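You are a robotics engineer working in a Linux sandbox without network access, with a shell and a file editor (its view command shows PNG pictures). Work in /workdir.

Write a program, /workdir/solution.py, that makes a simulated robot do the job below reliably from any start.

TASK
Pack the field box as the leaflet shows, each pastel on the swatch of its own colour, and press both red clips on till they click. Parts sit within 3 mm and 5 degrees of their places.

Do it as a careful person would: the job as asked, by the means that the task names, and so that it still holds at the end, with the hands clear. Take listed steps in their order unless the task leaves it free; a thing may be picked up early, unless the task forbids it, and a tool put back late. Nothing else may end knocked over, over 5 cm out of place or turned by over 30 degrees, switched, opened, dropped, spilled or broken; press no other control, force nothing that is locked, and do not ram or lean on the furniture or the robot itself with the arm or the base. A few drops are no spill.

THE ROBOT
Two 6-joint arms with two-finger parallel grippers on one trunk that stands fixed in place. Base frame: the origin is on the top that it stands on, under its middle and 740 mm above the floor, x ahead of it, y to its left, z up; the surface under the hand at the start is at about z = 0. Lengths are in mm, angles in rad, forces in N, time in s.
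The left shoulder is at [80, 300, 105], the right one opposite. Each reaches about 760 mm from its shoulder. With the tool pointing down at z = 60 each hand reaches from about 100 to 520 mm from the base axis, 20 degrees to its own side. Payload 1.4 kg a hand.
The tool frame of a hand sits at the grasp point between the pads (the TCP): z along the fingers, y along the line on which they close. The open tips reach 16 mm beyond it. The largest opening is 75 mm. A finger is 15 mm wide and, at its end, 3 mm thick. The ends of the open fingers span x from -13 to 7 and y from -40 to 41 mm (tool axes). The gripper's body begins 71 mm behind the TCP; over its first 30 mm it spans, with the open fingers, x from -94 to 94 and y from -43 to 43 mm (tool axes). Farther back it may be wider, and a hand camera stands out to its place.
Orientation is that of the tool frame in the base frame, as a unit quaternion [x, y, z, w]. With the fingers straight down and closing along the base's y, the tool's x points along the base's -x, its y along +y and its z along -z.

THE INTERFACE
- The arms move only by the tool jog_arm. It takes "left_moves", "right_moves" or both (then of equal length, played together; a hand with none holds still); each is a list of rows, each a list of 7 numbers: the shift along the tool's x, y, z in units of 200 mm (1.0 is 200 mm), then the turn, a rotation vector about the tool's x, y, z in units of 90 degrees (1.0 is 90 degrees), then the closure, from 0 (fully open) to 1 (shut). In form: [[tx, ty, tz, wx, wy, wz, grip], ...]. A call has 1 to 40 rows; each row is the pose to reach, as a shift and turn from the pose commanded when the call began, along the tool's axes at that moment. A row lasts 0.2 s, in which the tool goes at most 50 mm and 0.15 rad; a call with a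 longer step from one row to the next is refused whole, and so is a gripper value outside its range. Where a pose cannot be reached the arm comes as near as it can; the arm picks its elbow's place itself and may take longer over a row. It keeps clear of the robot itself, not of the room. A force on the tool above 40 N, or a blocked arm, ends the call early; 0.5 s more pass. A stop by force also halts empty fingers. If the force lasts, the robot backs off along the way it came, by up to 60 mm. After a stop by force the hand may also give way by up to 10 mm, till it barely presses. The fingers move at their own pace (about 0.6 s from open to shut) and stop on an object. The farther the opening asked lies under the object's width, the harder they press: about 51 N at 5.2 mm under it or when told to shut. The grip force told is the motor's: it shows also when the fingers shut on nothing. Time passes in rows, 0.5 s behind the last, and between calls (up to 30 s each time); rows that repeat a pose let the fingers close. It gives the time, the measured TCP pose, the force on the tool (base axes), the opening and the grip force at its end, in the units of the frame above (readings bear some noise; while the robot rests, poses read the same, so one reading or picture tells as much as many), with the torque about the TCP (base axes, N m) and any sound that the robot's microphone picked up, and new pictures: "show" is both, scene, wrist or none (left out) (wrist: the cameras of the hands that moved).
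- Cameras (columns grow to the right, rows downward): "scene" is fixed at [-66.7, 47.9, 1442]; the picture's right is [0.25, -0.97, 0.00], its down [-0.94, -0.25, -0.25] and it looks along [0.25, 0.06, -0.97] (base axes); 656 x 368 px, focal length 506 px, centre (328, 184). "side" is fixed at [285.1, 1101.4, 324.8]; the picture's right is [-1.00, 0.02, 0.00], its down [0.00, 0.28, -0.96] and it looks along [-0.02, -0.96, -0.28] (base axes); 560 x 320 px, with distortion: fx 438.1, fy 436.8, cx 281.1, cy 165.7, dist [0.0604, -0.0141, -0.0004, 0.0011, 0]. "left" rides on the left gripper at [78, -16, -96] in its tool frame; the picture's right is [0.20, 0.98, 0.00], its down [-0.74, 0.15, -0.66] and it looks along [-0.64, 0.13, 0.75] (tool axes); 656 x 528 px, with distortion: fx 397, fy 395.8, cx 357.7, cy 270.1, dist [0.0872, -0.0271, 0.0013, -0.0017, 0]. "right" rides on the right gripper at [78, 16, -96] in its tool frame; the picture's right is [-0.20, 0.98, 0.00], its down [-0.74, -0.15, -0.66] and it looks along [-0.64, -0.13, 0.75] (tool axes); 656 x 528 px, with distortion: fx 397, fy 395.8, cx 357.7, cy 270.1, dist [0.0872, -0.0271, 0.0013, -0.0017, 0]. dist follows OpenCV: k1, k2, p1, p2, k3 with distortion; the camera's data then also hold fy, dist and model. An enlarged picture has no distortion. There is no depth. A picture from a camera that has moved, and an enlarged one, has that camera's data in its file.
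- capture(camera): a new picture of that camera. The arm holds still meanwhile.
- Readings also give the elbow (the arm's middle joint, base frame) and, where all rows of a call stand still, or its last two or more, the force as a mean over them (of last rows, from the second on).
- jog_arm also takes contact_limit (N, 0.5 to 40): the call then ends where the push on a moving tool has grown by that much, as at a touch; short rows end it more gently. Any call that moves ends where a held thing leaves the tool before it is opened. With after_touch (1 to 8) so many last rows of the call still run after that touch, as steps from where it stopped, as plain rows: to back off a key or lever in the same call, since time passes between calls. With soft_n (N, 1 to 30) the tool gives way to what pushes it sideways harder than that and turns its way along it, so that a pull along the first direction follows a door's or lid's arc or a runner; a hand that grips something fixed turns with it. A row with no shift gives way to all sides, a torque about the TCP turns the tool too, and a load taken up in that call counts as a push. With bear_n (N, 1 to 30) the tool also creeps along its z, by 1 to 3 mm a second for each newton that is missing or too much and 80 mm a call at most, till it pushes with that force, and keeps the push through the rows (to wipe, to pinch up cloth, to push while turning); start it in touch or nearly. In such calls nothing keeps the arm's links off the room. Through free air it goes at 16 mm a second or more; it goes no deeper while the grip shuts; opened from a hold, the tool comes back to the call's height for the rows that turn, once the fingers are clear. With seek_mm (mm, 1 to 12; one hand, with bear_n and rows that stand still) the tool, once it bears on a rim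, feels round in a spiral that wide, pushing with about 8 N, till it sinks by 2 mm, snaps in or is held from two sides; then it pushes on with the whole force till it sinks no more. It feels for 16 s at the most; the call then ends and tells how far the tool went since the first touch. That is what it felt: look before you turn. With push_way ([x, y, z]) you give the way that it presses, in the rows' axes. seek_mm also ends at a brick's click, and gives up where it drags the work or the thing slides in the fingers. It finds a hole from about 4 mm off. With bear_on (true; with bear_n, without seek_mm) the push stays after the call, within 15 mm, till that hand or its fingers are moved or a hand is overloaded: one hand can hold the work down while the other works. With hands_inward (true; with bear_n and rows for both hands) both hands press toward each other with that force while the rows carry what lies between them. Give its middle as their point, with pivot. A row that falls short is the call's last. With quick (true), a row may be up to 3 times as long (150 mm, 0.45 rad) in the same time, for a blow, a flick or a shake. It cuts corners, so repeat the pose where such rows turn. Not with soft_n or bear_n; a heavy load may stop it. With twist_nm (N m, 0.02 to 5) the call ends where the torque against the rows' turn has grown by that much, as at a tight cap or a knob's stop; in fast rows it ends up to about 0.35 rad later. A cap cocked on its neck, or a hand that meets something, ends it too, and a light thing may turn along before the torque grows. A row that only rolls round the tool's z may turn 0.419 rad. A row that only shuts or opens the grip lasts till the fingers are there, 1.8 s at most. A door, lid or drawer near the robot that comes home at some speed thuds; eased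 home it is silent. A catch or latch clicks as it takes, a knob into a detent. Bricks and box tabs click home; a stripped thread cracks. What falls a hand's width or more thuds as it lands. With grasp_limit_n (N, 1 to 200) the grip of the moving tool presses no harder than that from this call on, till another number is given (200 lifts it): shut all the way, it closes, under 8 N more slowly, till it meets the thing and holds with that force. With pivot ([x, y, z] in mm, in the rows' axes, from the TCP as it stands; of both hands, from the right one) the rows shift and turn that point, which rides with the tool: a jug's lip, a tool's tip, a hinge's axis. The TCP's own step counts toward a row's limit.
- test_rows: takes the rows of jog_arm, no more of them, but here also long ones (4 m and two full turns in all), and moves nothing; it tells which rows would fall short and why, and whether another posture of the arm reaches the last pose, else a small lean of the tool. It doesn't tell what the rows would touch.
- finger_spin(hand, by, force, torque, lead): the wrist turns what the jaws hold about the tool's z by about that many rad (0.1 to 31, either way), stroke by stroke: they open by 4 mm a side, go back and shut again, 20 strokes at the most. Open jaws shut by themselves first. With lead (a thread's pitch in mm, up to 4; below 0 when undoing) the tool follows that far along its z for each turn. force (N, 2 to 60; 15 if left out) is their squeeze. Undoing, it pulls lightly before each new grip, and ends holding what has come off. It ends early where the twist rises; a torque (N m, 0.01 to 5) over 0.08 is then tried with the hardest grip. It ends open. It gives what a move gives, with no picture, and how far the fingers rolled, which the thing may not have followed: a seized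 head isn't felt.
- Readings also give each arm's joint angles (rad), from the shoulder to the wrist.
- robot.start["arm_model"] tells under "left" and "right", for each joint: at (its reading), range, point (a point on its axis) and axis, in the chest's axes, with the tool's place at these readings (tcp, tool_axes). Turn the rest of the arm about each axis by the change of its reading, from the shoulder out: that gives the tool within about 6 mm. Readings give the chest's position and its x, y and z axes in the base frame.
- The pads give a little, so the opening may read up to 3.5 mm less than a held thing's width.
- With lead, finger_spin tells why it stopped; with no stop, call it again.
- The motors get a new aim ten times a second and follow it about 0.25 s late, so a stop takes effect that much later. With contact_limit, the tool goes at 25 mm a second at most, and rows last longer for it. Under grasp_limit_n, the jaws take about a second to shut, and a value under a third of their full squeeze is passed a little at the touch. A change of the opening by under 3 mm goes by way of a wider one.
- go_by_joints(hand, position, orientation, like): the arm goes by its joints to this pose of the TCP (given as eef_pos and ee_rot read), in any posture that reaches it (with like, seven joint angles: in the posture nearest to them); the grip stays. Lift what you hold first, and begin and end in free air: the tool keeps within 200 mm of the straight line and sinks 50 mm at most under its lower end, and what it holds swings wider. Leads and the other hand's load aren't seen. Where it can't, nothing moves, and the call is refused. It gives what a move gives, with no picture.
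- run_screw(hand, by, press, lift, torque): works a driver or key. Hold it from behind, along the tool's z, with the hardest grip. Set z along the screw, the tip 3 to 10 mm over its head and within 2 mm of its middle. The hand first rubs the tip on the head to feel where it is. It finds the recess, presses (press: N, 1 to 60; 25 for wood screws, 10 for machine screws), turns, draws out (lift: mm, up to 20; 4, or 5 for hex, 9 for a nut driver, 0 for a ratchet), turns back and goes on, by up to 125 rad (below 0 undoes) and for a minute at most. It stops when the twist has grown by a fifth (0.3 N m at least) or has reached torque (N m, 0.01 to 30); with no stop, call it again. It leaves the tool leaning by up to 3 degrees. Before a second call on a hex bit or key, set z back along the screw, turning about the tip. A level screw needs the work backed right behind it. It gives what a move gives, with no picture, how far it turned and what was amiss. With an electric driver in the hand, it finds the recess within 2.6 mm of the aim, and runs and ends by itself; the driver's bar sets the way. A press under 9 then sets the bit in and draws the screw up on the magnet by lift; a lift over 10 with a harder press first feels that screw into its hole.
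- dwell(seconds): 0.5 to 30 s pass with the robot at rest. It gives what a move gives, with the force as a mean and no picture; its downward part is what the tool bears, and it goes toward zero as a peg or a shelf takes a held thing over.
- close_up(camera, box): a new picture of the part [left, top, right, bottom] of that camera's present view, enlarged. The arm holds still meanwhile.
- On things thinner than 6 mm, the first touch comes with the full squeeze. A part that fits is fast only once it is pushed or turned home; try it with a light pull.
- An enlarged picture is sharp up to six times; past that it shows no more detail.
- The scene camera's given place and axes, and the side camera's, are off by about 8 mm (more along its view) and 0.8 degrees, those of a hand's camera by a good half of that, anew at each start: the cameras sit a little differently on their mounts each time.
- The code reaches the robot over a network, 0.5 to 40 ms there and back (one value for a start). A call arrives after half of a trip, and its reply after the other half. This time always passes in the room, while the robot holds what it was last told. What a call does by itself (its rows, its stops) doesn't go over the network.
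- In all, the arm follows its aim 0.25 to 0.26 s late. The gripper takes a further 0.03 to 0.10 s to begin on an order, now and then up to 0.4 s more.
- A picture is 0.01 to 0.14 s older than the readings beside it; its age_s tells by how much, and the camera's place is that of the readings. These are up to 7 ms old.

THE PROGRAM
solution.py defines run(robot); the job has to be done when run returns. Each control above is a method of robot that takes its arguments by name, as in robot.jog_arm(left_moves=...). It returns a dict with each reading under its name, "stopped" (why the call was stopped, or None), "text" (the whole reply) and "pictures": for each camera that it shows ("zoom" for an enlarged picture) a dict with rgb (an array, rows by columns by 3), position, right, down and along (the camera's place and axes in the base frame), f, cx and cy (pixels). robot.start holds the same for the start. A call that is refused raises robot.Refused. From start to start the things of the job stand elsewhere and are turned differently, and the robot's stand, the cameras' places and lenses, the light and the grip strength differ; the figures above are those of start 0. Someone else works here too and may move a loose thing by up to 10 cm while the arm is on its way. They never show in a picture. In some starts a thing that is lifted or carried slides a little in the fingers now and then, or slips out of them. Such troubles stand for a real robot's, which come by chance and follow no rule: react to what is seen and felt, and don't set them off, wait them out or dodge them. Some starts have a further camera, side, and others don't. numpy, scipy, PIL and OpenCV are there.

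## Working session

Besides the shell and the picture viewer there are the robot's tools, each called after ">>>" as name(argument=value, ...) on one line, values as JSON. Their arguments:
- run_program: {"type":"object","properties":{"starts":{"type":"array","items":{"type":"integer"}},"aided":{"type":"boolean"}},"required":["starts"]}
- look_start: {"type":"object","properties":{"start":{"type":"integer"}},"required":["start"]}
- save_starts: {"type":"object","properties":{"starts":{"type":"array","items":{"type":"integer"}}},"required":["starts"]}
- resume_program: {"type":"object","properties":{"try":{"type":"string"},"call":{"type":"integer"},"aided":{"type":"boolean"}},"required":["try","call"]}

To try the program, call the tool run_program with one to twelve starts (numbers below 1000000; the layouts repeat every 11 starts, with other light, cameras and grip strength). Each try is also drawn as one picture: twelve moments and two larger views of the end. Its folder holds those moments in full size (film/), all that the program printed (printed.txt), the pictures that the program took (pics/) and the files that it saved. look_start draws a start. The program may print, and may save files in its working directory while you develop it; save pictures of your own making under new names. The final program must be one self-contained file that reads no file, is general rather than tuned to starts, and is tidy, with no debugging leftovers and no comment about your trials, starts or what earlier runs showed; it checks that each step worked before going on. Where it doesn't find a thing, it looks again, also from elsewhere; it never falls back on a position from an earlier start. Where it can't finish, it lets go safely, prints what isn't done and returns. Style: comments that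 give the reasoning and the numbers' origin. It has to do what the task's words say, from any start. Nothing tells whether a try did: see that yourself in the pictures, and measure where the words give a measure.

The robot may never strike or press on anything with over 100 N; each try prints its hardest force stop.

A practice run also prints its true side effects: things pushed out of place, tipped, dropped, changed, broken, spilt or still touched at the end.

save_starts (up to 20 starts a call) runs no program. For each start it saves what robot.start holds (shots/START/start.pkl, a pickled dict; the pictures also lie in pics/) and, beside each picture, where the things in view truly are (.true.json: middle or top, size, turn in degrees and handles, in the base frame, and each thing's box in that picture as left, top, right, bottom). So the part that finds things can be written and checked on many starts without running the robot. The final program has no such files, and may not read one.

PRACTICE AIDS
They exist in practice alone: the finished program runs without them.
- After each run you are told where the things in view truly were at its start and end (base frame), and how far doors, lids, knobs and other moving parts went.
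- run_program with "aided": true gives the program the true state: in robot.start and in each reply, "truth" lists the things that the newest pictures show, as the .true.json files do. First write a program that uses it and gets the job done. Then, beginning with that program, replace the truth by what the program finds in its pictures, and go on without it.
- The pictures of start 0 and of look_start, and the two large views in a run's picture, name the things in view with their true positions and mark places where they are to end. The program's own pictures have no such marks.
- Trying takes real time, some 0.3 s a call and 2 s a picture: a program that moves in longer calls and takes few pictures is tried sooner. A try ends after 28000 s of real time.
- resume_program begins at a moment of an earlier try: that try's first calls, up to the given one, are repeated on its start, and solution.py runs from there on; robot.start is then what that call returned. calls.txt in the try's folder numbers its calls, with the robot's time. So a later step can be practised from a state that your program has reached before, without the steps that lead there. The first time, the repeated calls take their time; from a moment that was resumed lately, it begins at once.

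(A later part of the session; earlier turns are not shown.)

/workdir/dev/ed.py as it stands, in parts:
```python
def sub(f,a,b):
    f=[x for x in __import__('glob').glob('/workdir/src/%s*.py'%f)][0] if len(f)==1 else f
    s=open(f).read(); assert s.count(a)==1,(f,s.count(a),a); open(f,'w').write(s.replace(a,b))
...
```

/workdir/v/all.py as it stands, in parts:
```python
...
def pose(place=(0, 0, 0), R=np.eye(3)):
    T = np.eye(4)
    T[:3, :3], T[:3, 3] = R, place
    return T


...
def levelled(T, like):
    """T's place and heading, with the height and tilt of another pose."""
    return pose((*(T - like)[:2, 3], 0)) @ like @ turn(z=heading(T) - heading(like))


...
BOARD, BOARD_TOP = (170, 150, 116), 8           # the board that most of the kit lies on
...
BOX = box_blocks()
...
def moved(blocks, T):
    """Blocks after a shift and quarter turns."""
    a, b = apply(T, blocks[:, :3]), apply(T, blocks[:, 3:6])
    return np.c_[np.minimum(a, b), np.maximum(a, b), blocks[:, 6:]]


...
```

```bash
cd /workdir && cat src/g_job.py
```

```text
# ---------------------------------------------------------------- taking stock

class Survey(Scene):
    """Keeps the scene up to date with the scene camera, and the arms true to it."""

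    def __init__(self, robot):
        super().__init__()
        self.robot, self.arms = robot, [Arm(robot, 'left'), Arm(robot, 'right')]
        self.fix = np.eye(4)        # corrects the scene camera's given pose

    def photograph(self, low, high, enlarged=True):
        """A plan of a region, from close-ups that have about the plan's own resolution."""
        picture = self.robot.capture(camera='scene')['pictures']['scene']
        whole = View.of(picture, self.fix @ camera_pose(picture))
        points = grid(*np.linspace(low, high, 30).T, [Plan.LEVEL])
        reach = np.min([np.linalg.norm(points - arm.base, axis=1) for arm in self.arms], 0)
        pixels = whole.project(points[whole.sees(points) & (reach < 620)])
        full = np.array(whole.valid.shape[::-1])
        size = full * min(Plan.PIXEL * whole.focal[0] / whole.T[2, 3], 1)
        first, span = pixels.min(0), np.ptp(pixels, axis=0)
        count, views = np.ceil(span / (size - 6)), [whole]
        for index in grid(*map(np.arange, count)) if enlarged else []:
            corner = (first + span * (index + 0.5) / count - size / 2).clip(0, full - size)
            if ((pixels > corner) & (pixels < corner + size)).all(1).sum() > 3:
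                reply = self.robot.close_up(camera='scene', box=[int(v) for v in (*corner, *(corner + size))])
                views.append(View.of(reply['pictures']['zoom'], whole.T))
        return Plan(views, low, high)

    def find_box(self, plan):
        """From straight above the box's height and tilt hardly show, so they stay as a hand has
        measured them unless others fit clearly better; far better, if the box has stayed where
        something was last packed into it."""
        blocks = np.vstack([BOX, self.contents()])
        guesses = [T for _, T in plan.rectangles(np.array(block(144, 84, (0, RIM), WALNUT)), 5)]
        if self.box is not None:    # its ends look alike, and nobody turns it by a quarter turn
            guesses = [T @ turn(z=180 * (T[:3, 0] @ self.box[:3, 0] < 0)) for T in guesses]
        fit = max((fit_blocks([plan], blocks, T, spread(3, 3, 4, 2, 2, 1), reach=5) for T in guesses),
                  key=lambda f: f.support)
        for T in [] if self.box is None else [self.box, levelled(fit.T, self.box)]:
            level = fit_blocks([plan], blocks, T, spread(3, 3, 0.2, 0.1, 0.1, 1))
            pixels = plan.project([B[:3, 3] for B in (self.box, level.T, fit.T)])
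            stayed = len(blocks) > len(BOX) and np.ptp(pixels, axis=0).max() < 5
            if level.support > max(fit.support - (0.3 if stayed else 0.1), 0.5):
                fit = level
                break
        if fit.support < 0.5:
            raise Setback('the box is not in sight')
        self.box = fit.T

    def read_swatches(self):
        """Turn the box's frame the leaflet's way round, and seat each pastel on its swatch.
        Where the colours leave a doubt of under two deviations, the leaflet decides."""
        pastels = [p for p in self.parts if p.kind == 'pastel']
        seen = np.array(swatch_colours(self.plan, self.box))
        costs = colour_distance(seen[:, None], np.array([swatch_colour(p) for p in pastels]))
        if np.trace(costs[::-1]) < np.trace(costs):
            self.box, costs = self.box @ turn(z=180), costs[::-1]
        order = linear_sum_assignment(costs - 2 * np.eye(len(pastels)))[1]
        first = self.parts.index(pastels[0])
        for k, (x, y) in enumerate(POCKETS):
            self.parts[first + k] = pastels[order[k]]
            pastels[order[k]].seat = pose((x, y, SWATCH))

    def follow_box(self, plan):
        """Find the box anew, and with it whatever lies loose in it."""
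        riders, before = [p for p in self.parts if self.in_box(p)], self.box
        self.find_box(plan)
        for part in riders:
            part.T = self.box @ inv(before) @ part.T
        for arm in self.arms:
            arm.box = self.box

    def survey(self, kinds=('cover', 'clip', 'divider', 'pastel'), wide=False):
        """Swing the arms out of view and find the box and the loose parts, big ones first so
        that their handles are not taken for pastels. The kit lies mostly to the left."""
        self.arms[0].rest(2.3)
        self.arms[1].rest()
        if self.box is None or wide:
            self.find_box(self.photograph((-20, -800), (740, 800), enlarged=False))
        middle, half = (0, 920) if wide else (self.box[1, 3] * 0.5 + 100, 640)
        self.plan = self.photograph((-160 if wide else -20, middle - half), (740, middle + half))
        self.follow_box(self.plan)
        if kinds:
            self.plan.rule_out(self.box, BOX_HULL)
        for kind in kinds:
            parts = [p for p in self.parts if p.kind == kind and not p.packed and not self.in_box(p)]
            for part, T in zip(parts, sightings(self.plan, parts) if parts else []):
                if T is not None:       # else a hand will look where it was last seen
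                    part.T = T
                    self.plan.rule_out(T, part.blocks)
        self.racks = self.racks or [p.T for p in self.parts if p.kind == 'divider' and p.T is not None]
        self.plan.map_clutter()

    def viewpoints(self, arm, count):
        """Readings from which this hand sees much of the box, as unlike each other as can be.
        The arm is not calibrated yet and may be 30 mm off, so they keep 45 mm clear."""
        points = apply(self.box, grid(np.linspace(-140, 140, 9), np.linspace(-80, 80, 5), [FOAM_TOP]))
        options = []
        for x, y, z, yaw, lean, tilt in grid(np.arange(-160, 161, 80), np.arange(-240, 241, 80), [115, 150],
                                             [-60, -30, 0, 30, 60], [0, -20], [-12, 0, 12]):
            place = np.r_[self.box[:2, 3] + [x, y], z]
            out = place - arm.base
            T = pose(place) @ turn(z=np.degrees(np.arctan2(out[1], out[0]))) @ turn(x=tilt, y=lean) @ turn(z=yaw) @ DOWN
            q = arm.joints(T, 0.1)
            if q is not None and np.hypot(*out[:2]) > 150:
                p = apply(inv(T @ arm.mount), points)       # the fingers fill the picture's lower half
                seen = (abs(p[:, 0]) < 0.7 * p[:, 2]) & (abs(p[:, 1] / p[:, 2] + 0.3) < 0.35) & (p[:, 2] > 0)
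                options.append((seen.mean(), q))
        most = max((share for share, _ in options), default=0)
        options = [q for share, q in sorted(options, key=lambda o: -o[0]) if share > 0.6 * most
                   and self.room(arm.body(q, 75)[::3]) > 45]
        chosen = options[:1]
        while len(chosen) < min(count, len(options)):
            chosen.append(max(options, key=lambda q: np.linalg.norm((q - chosen) * [2, 3, 3, 2, 2, 0.7], axis=1).min()))
        return chosen[:1] + sorted(chosen[1:], key=lambda q: q[5])

    def solve_offsets(self, sights, guess, doubt):
        """The joints' offsets and the box's pose that explain all (arm, readings, box in the
        camera's frame). Play and sag leave some 2 mm and 0.4 degrees unexplained."""
        def misfit(x):
            box = guess @ nudge(x[12:])
            for arm, offsets in zip(self.arms, x[:12].reshape(2, 6)):
                arm.offsets = offsets
            return np.concatenate([x[:12] / 0.04, x[12:] / doubt] + [
                gap(box, arm.tool(q) @ arm.mount @ seen) / spread(2, 2, 2, 0.4, 0.4, 0.4) for arm, q, seen in sights])
        scale = np.r_[[0.01] * 12, 3, 3, 3, [0.01] * 3]
        x = least_squares(misfit, np.zeros(18), x_scale=scale, loss='soft_l1', f_scale=2).x
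        misfit(x)
        self.box = guess @ nudge(x[12:])

    def calibrate(self, looks):
        """Let both hands look at the box from several postures. That gives each joint's offset,
        each camera's mount and exposure, and the error in the scene camera's pose."""
        self.survey(kinds=())
        self.read_swatches()
        before, sights, doubt = self.box, [], spread(20, 20, 8, 2, 2, 1.5)
        for arm, count in zip(self.arms, (looks + 1, looks)):       # the left arm has more to do
            pictures, gains = [self.robot.start['pictures'][arm.name]], []
            arm.open_to(75)
            for q in self.viewpoints(arm, count):
                arm.travel(q, look=True)
                pictures.append(arm.reply['pictures'][arm.name])
                view = arm.view()
                T = match_box(view, self.box, self.box_in_colour(), spread(25, 25, 15, 3, 3, 3) / (2 if gains else 1))
                view = View.of(pictures[-1], view.T, camera_gain(view, T))
                view.hide(arm.tool(), hand_solids(75))
                fit = fit_blocks([view], BOX, T, spread(2, 2, 5, 2, 2, 1), reach=5)
                if fit.support > 0.6:
                    gains.append(camera_gain(view, fit.T))
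                    sights.append((arm, arm.read, inv(view.T) @ fit.T))
                    self.solve_offsets(sights, before, doubt)
            if len(gains) < 2 or not arm.fit_mount(pictures):
                raise Setback(f'the {arm.name} hand does not see the box or its own fingers')
            arm.gain = np.median(gains, 0)
            arm.rest()
        self.solve_offsets(sights, before, doubt)
        if slant(self.box) < 2.5:       # so nothing is under it: it lies on the board
            lying, doubt = pose((0, 0, BOARD_TOP)), spread(20, 20, 0.7, 0.1, 0.1, 1.5)
        else:                           # its lowest corner is on the board or the table
            low = apply(self.box, corners(BOX)[0])[:, 2].min()
            lying, doubt = pose((0, 0, BOARD_TOP / 2 - low)) @ self.box, spread(20, 20, 2, 1, 1, 1.5)
        self.solve_offsets(sights, levelled(before, lying), doubt)
        true, self.box = self.box, before
        self.find_box(self.photograph(before[:2, 3] - 280, before[:2, 3] + 280))
        if np.linalg.norm(self.box[:2, 3] - before[:2, 3]) > 5:
            raise Setback('the box was moved meanwhile')
        middle = (0, 0, FOAM_TOP)
        change = pose(apply(true, middle)) @ turn(z=heading(true) - heading(before)) @ pose(-apply(before, middle))
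        self.fix, self.box = change @ self.fix, true
```

```bash
cd /workdir && cat src/h_work.py
```

```text
# ---------------------------------------------------------------- handling the parts

def stray(part, T, seat):
    """How far a part at T is from a seat: its corners' greatest sideways and upward miss."""
    points = corners(part.blocks)[0, ::2]
    miss = apply(inv(seat) @ T, points) - points
    return np.linalg.norm(miss[:, :2], axis=1).max(), miss[:, 2].max()


def apparent(view, part, T, seat):
    """The same miss for its top corners, across the line of sight, which a picture tells best."""
    top = corners(part.blocks)[0, 1::2]
    sight, miss = unit(apply(seat, top) - view.T[:3, 3]), apply(T, top) - apply(seat, top)
    return np.linalg.norm(np.cross(miss, sight), axis=1).max()


def way_in(part, end):
    """A part's poses on its way into the box, in its seat's frame.

    Covers and clips go straight down their chamfers. The places of dividers and pastels have
    none at their ends and are only some 2 mm longer than they, which is the way that the camera
    judges worst. So one end goes in first, short of its wall, slides up to that, and then the
    other end comes down. A step is that end's shift and height, and the slant in degrees.
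    """
    if part.kind == 'pastel':
        steps = ([(-2, 11, 5)] + [(-4, height, 10) for height in (11, 9, 7.5, 6, 4.5, 2, 0)]
                 + [(shift, 0, 10) for shift in (-1, 2, 4)] + [(4, 0, angle) for angle in (8, 6, 4, 2)]
                 + [(shift, -1, 0) for shift in (4, 2, 0)])
    elif part.kind == 'divider':    # its grooves are 4 mm deep, so it cannot stay as far short
        steps = ([(-1, 36, 2.5)] + [(-1.5, height, 5) for height in (36, 34.5, 33, 31.5, 30, 28.5, 27, 25)]
                 + [(shift, 25, 5) for shift in (0.5, 2, 3)] + [(3, 25, angle) for angle in (4, 3, 2, 1, 0)]
                 + [(max(height - 13, 0) / 4, height, 0) for height in range(23, -2, -3)])
    else:
        heights = *(part.entry + np.linspace(3, -5, 7)), *range(part.entry - 5, 0, -4), -1
        steps = [(0, height, 0) for height in heights]
    tip = np.array([end * part.hold[3], 0, 0])
    return [pose(tip + [end * shift, 0, height]) @ turn(y=end * angle) @ pose(-tip) for shift, height, angle in steps]


class Job(Survey):
    """The map stays as the scene camera gives it, since that keeps neighbours true to each
    other. What a hand sees differs from it by that arm's errors and steers only that hand."""

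    def __init__(self, robot):
        super().__init__(robot)
        self.setbacks = 0       # how many there have been in a row
        self.presses = {}       # for each clip on the box: which arm pressed it, and from where

    def make_way(self, arm):
        """Park the other arm, and cruise 20 mm over the highest thing; cloths reach 50 mm."""
        top = max([apply(T, corners(blocks))[..., 2].max() for T, blocks in self.things()] + [50])
        for other in self.arms:
            other.cruise = top + 20
            if other is not arm and other.aim[0] * other.side < 0.8:
                other.rest()

    def spot(self, view, part):
        """Search a hand's whole picture for a part, on the ground and at three levels in the box."""
        middle = view.on_level(view.centre * [1, 0.7], 0)[:2]
        plan = Overhead([view], middle - 240, middle + 240)
        taken = [p.T if p.T is not None else self.box @ p.seat for p in self.parts if p.T is not None or p.packed]
        rivals = [p.mark[6:9] for p in self.parts if p.kind == part.kind and p.T is None and not p.packed]
        best = 0.7, None
        for ground in (BOARD_TOP / 2, *(self.box[2, 3] + np.array([SWATCH + 4, SWATCH + 17, RIM]))):
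            for _, T in plan.rectangles(part.mark, 25, ground):
                colour, mottle = paint(view, apply(T, top_points(part)))
                inside = (abs(apply(inv(self.box), T[:3, 3])[:2]) < (150, 90)).all()
                if (mottle > 2 or inside != (ground > BOARD_TOP) or likeness(colour, part.mark[6:9]) < 0.5
                        or colour_distance(colour, part.mark[6:9]) > colour_distance(colour, np.array(rivals)).min()):
                    continue
                fit = fit_blocks([view], part.blocks, T, spread(2, 2, 5, 6, 6, 3))
                # What lies at a slant outside the box, or amid clutter, is more likely a cloth's fold.
                odd = not inside and (slant(fit.T) > 15 or self.plan.clutter_gap(fit.T[None, :3, 3]) < 1)
                if (fit.support - 0.2 * odd > best[0] and fit.count > 30 and fit.T[2, 3] > ground - 10
                        and all(np.linalg.norm(gap(other, fit.T)[:3]) > 12 for other in taken)):
                    best = fit.support - 0.2 * odd, fit.T
        return best[1]

    def hunt(self, part):
        """Look for a part that the scene camera does not show with the hands' cameras, first
        where it was lost. Each look takes in some 300 by 200 mm."""
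        start = self.box[:2, 3] if part.last is None else part.last
        places = grid([110, 290, 470], np.arange(-340, 641, 196))
        for place in [start, *sorted(places, key=lambda p: np.linalg.norm(p - start))]:
            arm = min(self.arms, key=lambda a: abs(np.linalg.norm(place - a.base[:2]) - 350) - 40 * a.side)
            self.make_way(arm)
            arm.open_to(75)
            out = place - arm.base[:2]
            T = pose((*(arm.base[:2] + unit(out) * np.linalg.norm(out).clip(200, 450)), 130))
            arm.travel(self.lookout(arm, T, np.degrees(np.arctan2(out[1], out[0])) + np.array([0, 45, -45])), look=True)
            view = arm.view()
            for T, blocks in self.things(box=BOX):
                view.hide(T @ pose((0, 0, -3)), corners(blocks))
            part.T = self.spot(view, part)
            if part.T is not None:
                return
        raise Setback(f'the {part.name} is nowhere to be seen')

    def sight(self, arm, part, guess, doubt):
        """A loose part's pose by the hand's picture; None where it shows too poorly."""
        view = arm.view()
        for T, blocks in self.things(part, BOX):
            if np.linalg.norm(T[:3, 3] - part.T[:3, 3]) < 250:
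                view.hide(guess @ inv(part.T) @ T, corners(blocks))
        if view.sees(apply(guess, top_points(part))).mean() < 0.35:
            return None
        fit = fit_blocks([view], part.blocks, guess, spread(doubt, doubt, 2, 1.5, 1.5, 1.5))
        if fit.support < 0.6:
            tilt = 0.75 * doubt
            wider = fit_blocks([view], part.blocks, guess, spread(2.5 * doubt, 2.5 * doubt, doubt, tilt, tilt, 3.75))
            fit = max(fit, wider, key=lambda f: f.support - 0.1 * (f is wider))
        if fit.support > 0.45:
            return fit.T
        # From close by the hand's shadow may dim the edges, so a second try makes do with less.
        if fit.support < 0.2 or doubt > 3 or not self.setbacks:
            part.T, part.last = None, part.T[:2, 3]
            part.absent.append(part.last)
            raise Setback(f'the {part.name} is not where it was')
        return None

    def choose(self, part):
        """The cheapest way to take a part that the robot agrees to, with 3 mm to spare for the
        hand's own measure, and more where that kind of grasp has failed."""
        for arm, grasp in itertools.islice(self.options(part, self.arms), 150):
            self.make_way(arm)
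            arm.open_to(grasp.opening)
            if arm.reaches(part.T @ grasp.reach, 3 + part.shunned.get((arm, grasp.side), 0)):
                return arm, grasp
        raise Setback(f'no arm gets at the {part.name}')

    def approach(self, arm, part, grasp):
        """Bring the hand high over a part, and tell where the part is by its picture."""
        arm.travel(arm.lifted(arm.near(part.T @ grasp.reach)), look=True)
        T = self.sight(arm, part, part.T, 5)
        if T is None:       # it lies behind a wall, so look along that
            arm.travel(self.lookout(arm, part.T, [grasp.side + 90, grasp.side - 90]), look=True)
            T = self.sight(arm, part, part.T, 5)
        return part.T if T is None else T

    def close_in(self, arm, part, grasp, T):
        """Look again from just above the part, and bring the fingers round it."""
        rise = pose((0, 0, part.hold[5] - part.tip + 7))
        for _ in range(3):
            arm.travel(arm.near(rise @ T @ grasp.reach), look=True)
            before, T = T, self.sight(arm, part, T, 2.5)
            T = before if T is None else T
            if np.linalg.norm(gap(before, T)[:3]) < 5:
                break
        above = arm.near(rise @ T @ grasp.reach)
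        arm.go([above] + arm.line(T @ grasp.reach, 10, above), settle=True)
        if arm.lag()[2] > 7:
            raise Setback(f'a finger has met something by the {part.name}')
        return T

    def pick(self, part):
        """Take a part and tell which arm has it. A kind of grasp that fails is used less readily."""
        for _ in range(2):
            arm, grasp = self.choose(part)
            key = arm, grasp.side
            part.shunned[key] = part.shunned.get(key, 0) + 4
            T = self.approach(arm, part, grasp)
            if stray(part, T, part.T)[0] < 15:      # more than the arm's error: it has been moved
                break
            part.T = T
        T = self.close_in(arm, part, grasp, T)
        arm.grip(part.force)
        arm.clicked = False
        if not -3 < arm.opening - grasp.width < 2:
            raise Setback(f'the fingers missed the {part.name}')
        part.shunned.clear()
        pull = 0
        if self.pinned(part):       # lifting would overturn the box, so draw it out lengthwise
            pull = 35 * np.sign(part.T[:3, 0] @ (part.T[:3, 3] - apply(self.box, self.over_box(part)).mean(0)))
        # The pads square the part up in three ways; in the others it keeps the hand's miss.
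        arm.taken = arm.held = nudge(gap(arm.tool(), T @ grasp.reach) * [1, 0, 1, 0, 1, 0]) @ grasp.held
        arm.part, arm.width, part.origin, part.T = part, grasp.width, part.T @ pose((pull, 0, 0)), None
        if pull:
            arm.go(arm.line(T @ pose((pull, 0, 0)) @ grasp.reach, 2.5))
        return arm

    def see_load(self, arm, view):
        """Find how the part sits in the fingers. Along the pads it is off by up to 2 mm and
        2 degrees from how it was taken. That it has slid farther is believed only if the picture
        shows it clearly, which a dark pastel between dark fingers seldom does."""
        blocks, tool = arm.part.blocks, arm.tool()
        across = abs(arm.held[1, :2]) > 0.7

        def fit_within(slack, swing=0, drop=0):
            doubt = spread(*np.where(across, 0.5, slack), slack, *np.where(across, slack, 1), 1)
            guess = tool @ pose((0, 0, drop)) @ turn(y=swing) @ arm.taken
            return fit_blocks([view], blocks, guess, doubt, normal=across.argmax())
        fit = fit_within(2)
        if fit.support < 0.9:       # a divider is seen so nearly end on that it needs more starts
            starts = grid([2], [-9, 9], [0, 5]) if arm.part.kind == 'divider' else []
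            slid = max((fit_within(*start) for start in [[5], *starts]), key=lambda f: f.support)
            if slid.support > min(max(fit.support + 0.1, 0.8), fit.support + 0.35):
                fit, arm.taken = slid, inv(tool) @ slid.T
        if fit.support < 0.2:
            raise Setback(f'the {arm.part.name} is not in the fingers as it should be')
        if fit.support > 0.5:
            arm.held = inv(tool) @ fit.T
        view.hide(tool @ arm.held, corners(blocks))

    def see_box(self, arm, view, doubt):
        """Packed dividers and covers have little play, so they serve as marks too. The box's
        height and tilt are measured only where much of it is in view, and else kept."""
        marks, others = np.vstack([BOX, self.contents(KINDS[::2])]), self.contents(KINDS[1::2])
        guess, slack = levelled(arm.box, self.box), spread(doubt, doubt, 2, 0.2, 0.2, doubt / 3)
        fit = fit_blocks([view], marks, guess, slack, others)
        if fit.support < 0.7:       # the search may have been led off by a shadow's edge
            close = fit_blocks([view], marks, guess, slack, others, start=guess, reach=2)
            fit = max(fit, close, key=lambda f: f.support)
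        if fit.count > 350 and fit.support < (0.85 if doubt > 2 else 0.7):
            slack = spread(doubt + 1, doubt + 1, 4, 2, 2, 1.5)
            free = [fit_blocks([view], marks, guess @ pose((0, 0, rise)), slack, others) for rise in (-4, 0, 4)]
            fit = max(fit, *free, key=lambda f: f.support - 0.04 * (f in free))
        # Covers leave no colours to go by; after two setbacks the box has just been found twice.
        checked = self.setbacks < 2 and not any(p.packed for p in self.parts if p.kind == 'cover')
        if fit.support < 0.5 or (checked and pocket_off(view, fit.T, self.box_in_colour())):
            raise Setback('the box is not where it was')
        arm.box = fit.T
        if fit.count > 500 and fit.support > 0.72:
            self.box = self.box @ nudge(gap(self.box, levelled(self.box, fit.T)) / 2)

    def see_both(self, arm, doubt=2):
        view = arm.view()
        self.see_load(arm, view)
        self.see_box(arm, view, doubt)

    def let_go(self, arm):
        arm.open_to(arm.width + 8)
        arm.grip()
        arm.part = None
        arm.rise()

    def set_down(self, arm):
        part = arm.part
        self.make_way(arm)
        T = self.free_spot(arm, self.arms)
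        arm.travel(arm.lifted(arm.near(T @ inv(arm.held))), look=True)
        try:
            self.see_load(arm, arm.view())
        except Setback:
            pass        # the arm is soft enough to set it down however it hangs
        path = arm.line(pose((0, 0, -4)) @ T @ inv(arm.held), 12)
        arm.drive(path + path[-1:] * 2)
        part.T = T
        part.regrips += 1
        self.let_go(arm)

    def abandon(self, arm):
        """As a last resort, lower the load where it is till it rests on something, and let go."""
        points = apply(arm.tool() @ arm.held, corners(arm.part.blocks)).reshape(-1, 3)
        sink = next((s for s in range(0, 400, 4) if self.room(points - [0, 0, s]) < 0), np.inf)
        path = arm.line(pose((0, 0, -min(sink, points[:, 2].min()))) @ arm.tool(), 12)
        arm.drive(path + path[-1:] * 2)
        self.let_go(arm)

    def lower(self, arm, seat):
        """Line the part up just over its opening, lower it, and tell whether it went in.

        The aims swing by a little more than the joints' friction meanwhile, so that the box can
        guide it. After a miss they shift by a little more than the play, to one side and then to
        the other: for a pastel across, for the others, whose sides have chamfers, along the view."""
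        part = arm.part
        for _ in range(4):
            goal = arm.box @ seat @ pose((0, 0, part.entry + 4)) @ inv(arm.held)
            arm.go(arm.line(goal, 15), look=True)
            if np.linalg.norm(arm.lag()[:2]) > 6:
                raise Setback(f'the {part.name} has caught on the box')
            self.see_both(arm)
            if stray(part, goal @ arm.held, arm.box @ seat)[0] < 1:
                break
        shift = (0, -1.3, 1.3)[part.misses % 3]
        hand = inv(arm.held) @ pose((0, shift, 0) if part.kind == 'pastel' else (shift, 0, 0))
        ends = [np.sign(arm.held[0, 0])] if part.kind == 'divider' else [1, -1]     # the end in view
        ways = [[arm.box @ seat @ T @ hand for T in way_in(part, end)] for end in ends]
        way = min(ways, key=lambda way: self.hand_cost(arm, way[len(way) // 2], arm.width, part))
        path = [arm.near(T) + 1.2 * arm.FRICTION * (-1) ** k for k, T in enumerate(way)]
        arm.drive(path + [arm.near(arm.box @ seat @ pose((0, 0, -1.5)) @ inv(arm.held))] * 2, look=True)
        if arm.clicked:
            return True
        if part.kind != 'divider':      # its groove hides its end; on the rim it holds the hand 10 mm up
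            self.see_both(arm)
        aside, above = stray(part, arm.tool() @ arm.held, arm.box @ seat)
        return aside < 8 and above < min(part.entry - 2.5, 7.5)     # else an end may be on the rim

    def press(self, arm):
        """Press a clip on with the open fingertips, beside its handle. Fingers that grip it may
        pull it loose again, which takes only some 8 N. The arm gives 0.75 N for each mm that its
        aim lies too deep: about 12, 16 and 22 N here."""
        arm.open_to(arm.width + 8)
        arm.grip()
        rest = arm.tool(arm.aim)
        for depth in (16, 22, 30):
            path = arm.line(pose((0, 0, -depth)) @ rest, 3)
            arm.drive(path + path[-1:] * 2)
            if arm.clicked:
                break
        arm.go(arm.line(rest, 8))

    def fastened(self):
        return sum(arm.clicks for arm in self.arms)

    def fasten(self):
        """Press the clips anew if the sounds tell that one is loose; they do not tell which."""
        clips = [part for part in self.presses if part.packed]
        for part in clips:
            if self.fastened() < len(clips):
                arm, aim = self.presses[part]
                self.make_way(arm)
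                arm.open_to(75)
                arm.travel(aim, settle=True)
                arm.clicked, arm.width = False, 2 * part.hold[3]
                self.press(arm)
                arm.rise()
        if self.fastened() < len(clips):
            raise Setback('a clip has not clicked')

    def inspect(self, arm, part, seat):
        """Look at a part in the box from its side, where a raised end shows best."""
        arm.open_to(75)
        arm.travel(self.lookout(arm, arm.box @ seat, [90, -90]), look=True)
        view, others = arm.view(), moved(np.vstack([BOX, self.contents()]), inv(seat))
        bare = arm.view()
        bare.hide(arm.box @ seat, corners(part.blocks))
        self.see_box(arm, bare, 3)
        seat = arm.box @ seat
        snug = fit_blocks([view], part.blocks, seat, spread(0.7, 0.5, 1, 1, 0.5, 0.5), others, start=seat, reach=2)
        loose = fit_blocks([view], part.blocks, seat, spread(2, 1.5, 4, 3, 3.5, 1.5), others, normal=1)
        fit = loose if loose.support > snug.support + 0.1 else snug
        limit = 2.4 if self.setbacks < 2 else 3     # the task allows 3 mm; at first, less the camera's error
        if fit.support < 0.45 or apparent(view, part, fit.T, seat) > limit:
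            part.T = self.box @ inv(arm.box) @ (fit.T if fit.support > 0.45 else seat)
            part.misses += 1
            raise Setback(f'the {part.name} does not sit right')

    def insert(self, arm, seat):
        """Bring the held part to its seat, let go and look whether it sits there."""
        part = arm.part
        arm.travel(arm.lifted(arm.near(arm.box @ seat @ pose((0, 0, part.entry + 4)) @ inv(arm.held))), look=True)
        self.see_both(arm, 5)
        for _ in range(3):
            if self.seating(arm, part, arm.held, arm.width)[0] > 25:
                return      # it has turned in the fingers
            if self.lower(arm, seat):
                break
            part.misses += 1
        else:
            return
        part.T = self.box @ seat
        if part.kind == 'clip':
            self.presses[part] = arm, arm.aim
            self.press(arm)
        # Until it has been looked at, it may stand on the rim.
        arm.cruise = max(arm.cruise, self.box[2, 3] + RIM + part.blocks[:, 5].max() + 8)
        self.let_go(arm)
        if not arm.clicked:
            self.inspect(arm, part, seat)
        part.T, part.packed = None, True

    def holder(self, part):
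        return next((arm for arm in self.arms if arm.part is part), None)

    def empty_hands(self, but=None):
        for arm in self.arms:
            if arm.part not in (None, but):
                self.set_down(arm)

    def locate(self, part):
        self.empty_hands(but=part)
        if part.T is None and not self.holder(part):
            self.hunt(part)

    def pack(self, part):
        """Pack a part, by way of a free spot where it must change hands or grips."""
        for _ in range(3):
            self.locate(part)
            arm = self.holder(part) or self.pick(part)
            self.make_way(arm)
            cost, seat = self.seating(arm, part, arm.held, arm.width)
            if cost < 3 * REGRIP:
                self.insert(arm, seat)
            if part.packed:
                return
            self.set_down(arm)
        raise Setback(f'no grip on the {part.name} serves to pack it')

    def secure(self, part):
        """Make sure that a part is found and that the box does not rest on it."""
        self.locate(part)
        if self.pinned(part):
            self.pick(part)
            self.box = levelled(self.box, pose((0, 0, BOARD_TOP)))
            self.empty_hands()
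            self.survey()

    def free_hand(self, arm):
        """After a setback: find out what a closed hand has, and open it unless that is a free part."""
        part, arm.part = arm.part, None
        arm.grip()
        if part and arm.clicked and part.kind == 'clip':    # lifting it would lift the box
            part.T, part.packed = None, True
            self.presses.setdefault(part, (arm, arm.aim))
        elif part and arm.closure == 1 and arm.holding():
            if arm.reply[arm.name + '_contact_force'][2] > -3.5:    # a part alone reads 2 N at most
                arm.part = part
                return
            part.T = self.box @ part.seat       # the box hangs on it, so put both down again
            sink = (arm.tool() @ arm.held)[2, 3] - part.T[2, 3]
            arm.drive(arm.line(pose((0, 0, -sink)) @ arm.tool(), 4))
        elif part:
            part.last = arm.tool()[:2, 3]
        arm.width = arm.opening
        self.let_go(arm)

    def recover(self, thorough):
        """Get the hands clear, then look at everything anew. A part that is still held stays so
        at first, as the box may have been moved onto a spot that was free."""
        for arm in self.arms:
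            if arm.balks:
                arm.edge_away()
            if arm.part or arm.closure == 1:
                self.free_hand(arm)
        for arm in self.arms:
            if arm.part:
                arm.rest()
                try:
                    self.follow_box(self.photograph(self.box[:2, 3] - 320, self.box[:2, 3] + 320))
                finally:
                    if thorough:
                        self.set_down(arm)
        if self.plan is not None and not any(arm.part for arm in self.arms):
            self.survey(wide=thorough)

    def insist(self, tries, step, *arguments):
        """Try a step so many times and tell whether it worked. After a setback nothing is tried
        until the scene has been taken in again. A picture with nothing to fit in it may also
        upset the arithmetic, which counts as a setback."""
        for _ in range(tries):
            try:
                if self.setbacks:
                    self.recover(thorough=self.setbacks > 1)
                step(*arguments)
                self.setbacks = 0
                return True
            except (Setback, self.robot.Refused, ValueError, TypeError, IndexError, cv2.error) as trouble:
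                print('Setback:', trouble)
                self.setbacks += 1
        return False

    def prepare(self):
        for arm in self.arms:
            arm.sync()
        self.calibrate(4 + 2 * self.setbacks)
        self.survey()

    def work(self):
        """Follow the leaflet. No step begins before the one before it is complete."""
        ready = self.insist(3, self.prepare)
        if ready:
            propped = slant(self.box) > 2.5 or any(map(self.pinned, self.parts))
            for part in sorted(self.parts, key=lambda p: p.T is None):      # a propped box may hide some
                self.insist(2, self.secure, part)
            if propped:                 # now that it lies level, the box is a better gauge for the arms
                ready = self.insist(3, self.prepare)
        for kind in KINDS if ready else []:
            if kind in KINDS[2:]:       # the pastels have left room to set things down
                self.insist(2, self.survey)
            parts = [p for p in self.parts if p.kind == kind]
            for part in parts * 2:
                if self.setbacks < 12:  # else three parts in a row have failed
                    self.insist(4, lambda: part.packed or self.pack(part))
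            if not all(p.packed for p in parts):
                break
        self.insist(3, self.empty_hands)
        for arm in self.arms:
            if arm.part:
                self.setbacks = 0       # recovering may be just what fails
                self.insist(1, self.abandon, arm)
        self.insist(2, self.fasten)
        for arm in self.arms:
            self.insist(2, arm.rest)
        left = [p.name for p in self.parts if not p.packed]
        if left:
            print('Not packed:', ', '.join(left))
        elif self.fastened() < len(self.presses):
            print('All is packed, but a clip has not clicked.')
        else:
            print('All is packed, and both clips have clicked.')


def run(robot):
    Job(robot).work()
```

```bash
cd /workdir/dev && . ../env.sh && PYTHONPATH=. python3 - <<'EOF'
from ed import sub
sub('g', """        self.fix = np.eye(4)        # corrects the scene camera's given pose
""", """        self.fix = np.eye(4)        # corrects the scene camera's given pose
        self.gauged = False         # whether the hands have measured the box's height and tilt
""")
sub('g', """        measured them unless others fit clearly better; far better, if the box has stayed where
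        something was last packed into it.\"\"\"""", """        measured them unless others fit clearly better; far better, if the box has not been moved.\"\"\"""")
sub('g', "stayed = len(blocks) > len(BOX) and np.ptp", "stayed = self.gauged and np.ptp")
sub('g', "        self.fix, self.box = change @ self.fix, true\n", "        self.fix, self.box, self.gauged = change @ self.fix, true, True\n")
sub('h', """            self.box = levelled(self.box, pose((0, 0, BOARD_TOP)))
""", """            self.box, self.gauged = levelled(self.box, pose((0, 0, BOARD_TOP))), False
""")
EOF
cd /workdir && sed -n 1,50p src/g_job.py && grep -n gauged src/*.py && ./build.sh ""
```

```text
# ---------------------------------------------------------------- taking stock

class Survey(Scene):
    """Keeps the scene up to date with the scene camera, and the arms true to it."""

    def __init__(self, robot):
        super().__init__()
        self.robot, self.arms = robot, [Arm(robot, 'left'), Arm(robot, 'right')]
        self.fix = np.eye(4)        # corrects the scene camera's given pose
        self.gauged = False         # whether the hands have measured the box's height and tilt

    def photograph(self, low, high, enlarged=True):
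        """A plan of a region, from close-ups that have about the plan's own resolution."""
        picture = self.robot.capture(camera='scene')['pictures']['scene']
        whole = View.of(picture, self.fix @ camera_pose(picture))
        points = grid(*np.linspace(low, high, 30).T, [Plan.LEVEL])
        reach = np.min([np.linalg.norm(points - arm.base, axis=1) for arm in self.arms], 0)
        pixels = whole.project(points[whole.sees(points) & (reach < 620)])
        full = np.array(whole.valid.shape[::-1])
        size = full * min(Plan.PIXEL * whole.focal[0] / whole.T[2, 3], 1)
        first, span = pixels.min(0), np.ptp(pixels, axis=0)
        count, views = np.ceil(span / (size - 6)), [whole]
        for index in grid(*map(np.arange, count)) if enlarged else []:
            corner = (first + span * (index + 0.5) / count - size / 2).clip(0, full - size)
            if ((pixels > corner) & (pixels < corner + size)).all(1).sum() > 3:
                reply = self.robot.close_up(camera='scene', box=[int(v) for v in (*corner, *(corner + size))])
                views.append(View.of(reply['pictures']['zoom'], whole.T))
        return Plan(views, low, high)

    def find_box(self, plan):
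        """From straight above the box's height and tilt hardly show, so they stay as a hand has
        measured them unless others fit clearly better; far better, if the box has not been moved."""
        blocks = np.vstack([BOX, self.contents()])
        guesses = [T for _, T in plan.rectangles(np.array(block(144, 84, (0, RIM), WALNUT)), 5)]
        if self.box is not None:    # its ends look alike, and nobody turns it by a quarter turn
            guesses = [T @ turn(z=180 * (T[:3, 0] @ self.box[:3, 0] < 0)) for T in guesses]
        fit = max((fit_blocks([plan], blocks, T, spread(3, 3, 4, 2, 2, 1), reach=5) for T in guesses),
                  key=lambda f: f.support)
        for T in [] if self.box is None else [self.box, levelled(fit.T, self.box)]:
            level = fit_blocks([plan], blocks, T, spread(3, 3, 0.2, 0.1, 0.1, 1))
            pixels = plan.project([B[:3, 3] for B in (self.box, level.T, fit.T)])
            stayed = self.gauged and np.ptp(pixels, axis=0).max() < 5
            if level.support > max(fit.support - (0.3 if stayed else 0.1), 0.5):
                fit = level
                break
        if fit.support < 0.5:
            raise Setback('the box is not in sight')
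        self.box = fit.T

    def read_swatches(self):
src/g_job.py:10:        self.gauged = False         # whether the hands have measured the box's height and tilt
src/g_job.py:42:            stayed = self.gauged and np.ptp(pixels, axis=0).max() < 5
src/g_job.py:169:        self.fix, self.box, self.gauged = change @ self.fix, true, True
src/h_work.py:394:            self.box, self.gauged = levelled(self.box, pose((0, 0, BOARD_TOP))), False
2088 solution.py
```

```bash
cd /workdir && cat src/a_geom.py src/b_kit.py
```

```text
"""Pack the field box: two dividers, twelve pastels, three covers, two clips.

The scene camera tells roughly where everything lies. The arms' readings are some degrees
off, so each arm is first calibrated on the box, and every grasp and every insertion is then
steered by fitting block models of the parts to the edges in that hand's own picture.
Lengths are in mm, angles in rad unless a name or call says degrees.
"""
import heapq
import itertools

import cv2
import numpy as np
from scipy.optimize import least_squares, linear_sum_assignment
from scipy.spatial import ConvexHull
from scipy.spatial.transform import Rotation


class Setback(Exception):
    """A step did not work; the scene is looked at anew and the step tried again."""


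# ---------------------------------------------------------------- poses (4 x 4 matrices)

def rot(vector):
    return cv2.Rodrigues(np.asarray(vector, float))[0]


def rotvec(R):
    return Rotation.from_matrix(R).as_rotvec()


def pose(place=(0, 0, 0), R=np.eye(3)):
    T = np.eye(4)
    T[:3, :3], T[:3, 3] = R, place
    return T


def turn(x=0, y=0, z=0):
    """A pure turn, given as a rotation vector in degrees."""
    return pose(R=rot(np.radians([x, y, z])))


def inv(T):
    return pose(-T[:3, :3].T @ T[:3, 3], T[:3, :3].T)


def apply(T, points):
    return np.asarray(points, float) @ T[:3, :3].T + T[:3, 3]


def nudge(step):
    """The pose for six numbers: a shift, then a rotation vector."""
    return pose(step[:3], rot(step[3:]))


def gap(A, B):
    """The six numbers that lead from A to B, in A's axes."""
    D = inv(A) @ B
    return np.r_[D[:3, 3], rotvec(D[:3, :3])]


def spread(x, y, z, roll, pitch, yaw):
    """Standard deviations of a pose, given in mm and degrees."""
    return np.r_[x, y, z, np.radians([roll, pitch, yaw])]


def unit(v):
    return v / (np.linalg.norm(v, axis=-1, keepdims=True) + 1e-9)


def grid(*axes):
    return np.stack(np.meshgrid(*axes, indexing='ij'), -1).reshape(-1, len(axes))


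def heading(T):
    return np.degrees(np.arctan2(T[1, 0], T[0, 0]))


def slant(T):
    """By how many degrees T's z axis leans."""
    return np.degrees(np.arccos(np.clip(T[2, 2], -1, 1)))


def levelled(T, like):
    """T's place and heading, with the height and tilt of another pose."""
    return pose((*(T - like)[:2, 3], 0)) @ like @ turn(z=heading(T) - heading(like))


DOWN = turn(y=180)      # the tool with its fingers straight down, closing along y


# ---------------------------------------------------------------- the kit
# Every part is a stack of blocks with its origin in the middle of its underside and x along
# its length. Sizes and colours (sRGB, on a face that looks up) were measured in close-ups.

WALNUT, FOAM, PAPER = (119, 91, 77), (87, 89, 95), (145, 133, 110)
BRASS, PLYWOOD, LIME = (180, 140, 55), (185, 164, 127), (209, 190, 156)
LINING, CLIP_RED, FINGER_GREY = (38, 38, 40), (156, 62, 59), (52, 52, 52)
BOARD, BOARD_TOP = (170, 150, 116), 8           # the board that most of the kit lies on
PALETTE = {                                     # in the leaflet's order, bay after bay
    'pink': (212, 141, 173), 'red': (186, 50, 56), 'orange': (196, 114, 49),
    'yellow': (212, 186, 50), 'purple': (110, 65, 154), 'blue': (47, 83, 187),
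    'teal': (41, 146, 151), 'green': (71, 138, 69), 'black': (41, 41, 44),
    'brown': (107, 70, 51), 'grey': (133, 134, 140), 'white': (218, 218, 215)}

BAY, ROW = 92, 33                               # pitch of the bays (x) and of the pockets (y)
FLOOR, SWATCH, FOAM_TOP, RIM = 8, 12.3, 19.8, 39.8      # heights in the box
POCKETS = grid([-BAY, 0, BAY], ROW * (np.arange(4) - 1.5))


def block(x, y, z, colour, radius=0.3):
    """Low corner, high corner, colour, edge radius. A lone number spans both sides of 0."""
    x, y = ((-v, v) if np.isscalar(v) else sorted(v) for v in (x, y))
    return (x[0], y[0], z[0], x[1], y[1], z[1], *colour, radius)


def box_blocks():
    """The empty box. Its lead-in chamfers (1.5 wide, 3 deep) are modelled as steps."""
    blocks = [block(144, 84, (0, FLOOR), WALNUT)]
    for s in (-1, 1):
        blocks += [block((s * 134.8, s * 144), 84, (FLOOR, RIM - 3), WALNUT),
                   block((s * 136.3, s * 144), 84, (FLOOR, RIM), WALNUT),
                   block(136.3, (s * 79.3, s * 84), (FLOOR, RIM), WALNUT)]
        for x, u in grid([-BAY / 2, BAY / 2], [-1, 1]):
            blocks.append(block((x + u * 12.9, x + u * 16.8), (s * 84, s * 88), (20, RIM), BRASS))
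    for x in (-BAY, 0, BAY):
        low, high = max(x - 42.6, -134.8), min(x + 42.6, 134.8)
        for s in (-1, 1):
            blocks += [block((low, high), (s * 75, s * 79.3), (FLOOR, RIM - 3), WALNUT),
                       block((low + 1.5, high - 1.5), (s * 76.5, s * 79.3), (FLOOR, RIM), WALNUT),
                       block((x + s * 29.2, low if s < 0 else high), 75, (FLOOR, FOAM_TOP), FOAM)]
        ribs = np.r_[-75, grid(POCKETS[:4, 1], [-9.5, 9.5]).sum(1), 75].reshape(-1, 2)
        blocks += [block((x - 29.2, x + 29.2), rib, (FLOOR, FOAM_TOP), FOAM) for rib in ribs]
        blocks.append(block((x - 30, x + 30), 70, (FLOOR, SWATCH - 0.1), FOAM))
    blocks += [block((x - 28, x + 28), (y - 8.7, y + 8.7), (FLOOR, SWATCH), PAPER, 0)
               for x, y in POCKETS]
    return np.array(blocks)


def swatch_colour(part):
    """A swatch is a scribble with about a fifth of the paper showing."""
    return 0.8 * part.mark[6:9] + 0.2 * np.array(PAPER)


def pastel_blocks(colour):
    return np.array([block(28, 8.5, (0, 17), colour, 1.5)])


BOX = box_blocks()
DIVIDER = np.array([block(78, 3, (0, 30), LIME, 0.4)])
COVER = np.array([block(73.9, 41.9, (0, 9), LINING, 1.5), block(74, 42, (6, 10), PLYWOOD, 0.5),
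                  block(22, 7, (10, 28), WALNUT, 1.5)])
CLIP = np.array([block(88.3, 12, (16, 20), CLIP_RED, 0.8), block(25, 6, (20, 34), CLIP_RED, 1.5)]
                + [block((s * 84.8, s * 88.3), 12, (0, 16), CLIP_RED) for s in (-1, 1)])
RACK = np.array([block(86, 16, (0, 11), BOARD)])        # the rails that a divider stands between
BOX_HULL = np.array([block(144, 84, (0, SWATCH), WALNUT)]       # coarse, for keeping clear
                    + [block((s * 134.8, s * 144), 84, (0, RIM), WALNUT) for s in (-1, 1)]
                    + [block(144, (s * 75, s * 86), (0, RIM), WALNUT) for s in (-1, 1)])


class Part:
    """A thing to be packed, what is known of it, and how it is handled.

    seat    its pose in the box when packed
    mark    the block whose top face it is searched by
    hold    the block that the fingers hold it by; `tip`: the fingertips' height on it
    along   how far from the middle it may be held, toward the end that the camera is on
    entry   how far above its seat it first meets the box
    """

    def __init__(self, kind, name, blocks, seat, mark, hold, tip, along, entry, force):
        self.kind, self.name, self.blocks, self.seat = kind, name, blocks, seat
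        self.mark, self.hold, self.tip, self.along = blocks[mark], blocks[hold], tip, along
        self.entry, self.force = entry, force
        # Held by the ends of its handle, a cover or clip lies across the hand's picture, which
        # then shows both of its ends and both walls. Held by the sides, only one end would show.
        self.side = 90 if kind in ('cover', 'clip') else 0
        self.T = None           # where it lies loose, if that is known
        self.last = None        # else where it was lost sight of
        self.absent = []        # where a hand has looked for it in vain
        self.origin = None      # where it lay when it was last taken up
        self.shunned = {}       # extra cost for each arm and side that has failed to take it there
        self.regrips = 0        # how often it has been set down again
        self.misses = 0         # how often it has failed to go in
        self.packed = False


KINDS = 'divider', 'pastel', 'cover', 'clip'     # the leaflet's four steps


def kit():
    """All parts in the leaflet's order."""
    def across(x, z):
        return pose((x, 0, z)) @ turn(z=90)
    # A divider is held off its middle so that the camera sees one end. A pastel is held by its
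    # upper half, which stands out of the foam, and gently, being chalk.
    return ([Part('divider', f'divider {k + 1}', DIVIDER, across(x, FLOOR), 0, 0, 15, (24, 32), RIM - FLOOR, 30)
             for k, x in enumerate((-BAY / 2, BAY / 2))]
            + [Part('pastel', f'{name} pastel', pastel_blocks(colour), pose((x, y, SWATCH)), 0, 0, 8,
                    (0, -9, 9, -17, 17), FOAM_TOP - SWATCH, 15)
               for (name, colour), (x, y) in zip(PALETTE.items(), POCKETS)]
            + [Part('cover', f'cover {k + 1}', COVER, across(x, RIM - 10), 2, 2, 13.5, (0,), 10, 30)
               for k, x in enumerate((-BAY, 0, BAY))]
            + [Part('clip', f'clip {k + 1}', CLIP, across(x, RIM - 16), 0, 1, 22.5, (0,), 16, 45)
               for k, x in enumerate((-BAY / 2, BAY / 2))])


def moved(blocks, T):
    """Blocks after a shift and quarter turns."""
    a, b = apply(T, blocks[:, :3]), apply(T, blocks[:, 3:6])
    return np.c_[np.minimum(a, b), np.maximum(a, b), blocks[:, 6:]]


def corners(blocks):
    return np.array([list(itertools.product(*zip(b[:3], b[3:6]))) for b in blocks])


def block_gap(points, T, blocks):
    """Distance from the points to the nearest of these blocks; negative inside."""
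    p = apply(inv(T), points)[:, None]
    d = np.maximum(blocks[:, :3] - p, p - blocks[:, 3:6])
    return (np.linalg.norm(d.clip(0), axis=2) + d.max(2).clip(max=0)).min()


# The outline of a finger as its camera sees it, from the root over the tip and back along the
# fin: tool x, distance outward from the pad, tool z.
FINGER = np.array([
    (7, 25, -53), (7, 7.9, -13.3), (7, 2.6, 14), (3.1, 2.4, 15.8), (-0.3, 0, 16), (-3.3, 0, 15.3),
    (-6.6, 0, 13.5), (-11.2, 0, 7.1), (-16.1, 0, 2.6), (-20.7, 0.35, -3.3), (-25.6, 0.55, -9),
    (-32, 1.2, -13.6), (-36, 1.3, -20), (-40.7, 1.65, -26), (-46.4, 2, -31.8)])


def finger(points, side, opening):
    return (np.asarray(points, float) + [0, opening / 2, 0]) * [1, side, 1]


def hand_points(opening):
    """Points on the hand's underside, closer together toward the fingertips."""
    slices = [(15.5, -3, 4, 2.6), (13, -7, 7, 3), (7, -11, 7, 4.2), (2.5, -16, 7, 5), (-3, -21, 7, 6),
              (-9, -26, 7, 7), (-14, -32, 7, 8.2), (-20, -36, 7, 11), (-26, -41, 7, 13.5),
              (-32, -47, 7, 16), (-39, -66, 7, 19), (-46, -85, 7, 22), (-55, -90, 7, 25)]
    side = np.vstack([grid(np.linspace(a, b, int((b - a) / 7) + 2), [0, thick], [z]) for z, a, b, thick in slices])
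    body = grid(np.linspace(-96, 20, 9), np.linspace(-45, 45, 7), [-68, -105])
    camera = grid([62, 78, 94], [-30, -15, 0, 15, 30], [-80, -112])
    return np.vstack([finger(side, -1, opening), finger(side, 1, opening), body, camera])


def hand_solids(opening):
    """Convex pieces, as their corners in the tool frame, that block the hand camera's view."""
    tip = np.r_[FINGER[1:10], [(7, 0, 16), (7, 0, -13.3), (-25, 6, -13.3)]]
    root = np.r_[FINGER[:2], FINGER[9:], [(7, 0, -13.3), (7, 0, -60), (7, 25, -60), (-85, 2, -46),
                                          (-85, 25, -55), (-25, 6, -13.3), (-85, 0, -60)]]
    body = grid([-140, -12], [-70, 70], [-58, -150])
    return [finger(p, s, opening) for p in (tip, root) for s in (-1, 1)] + [body]
```

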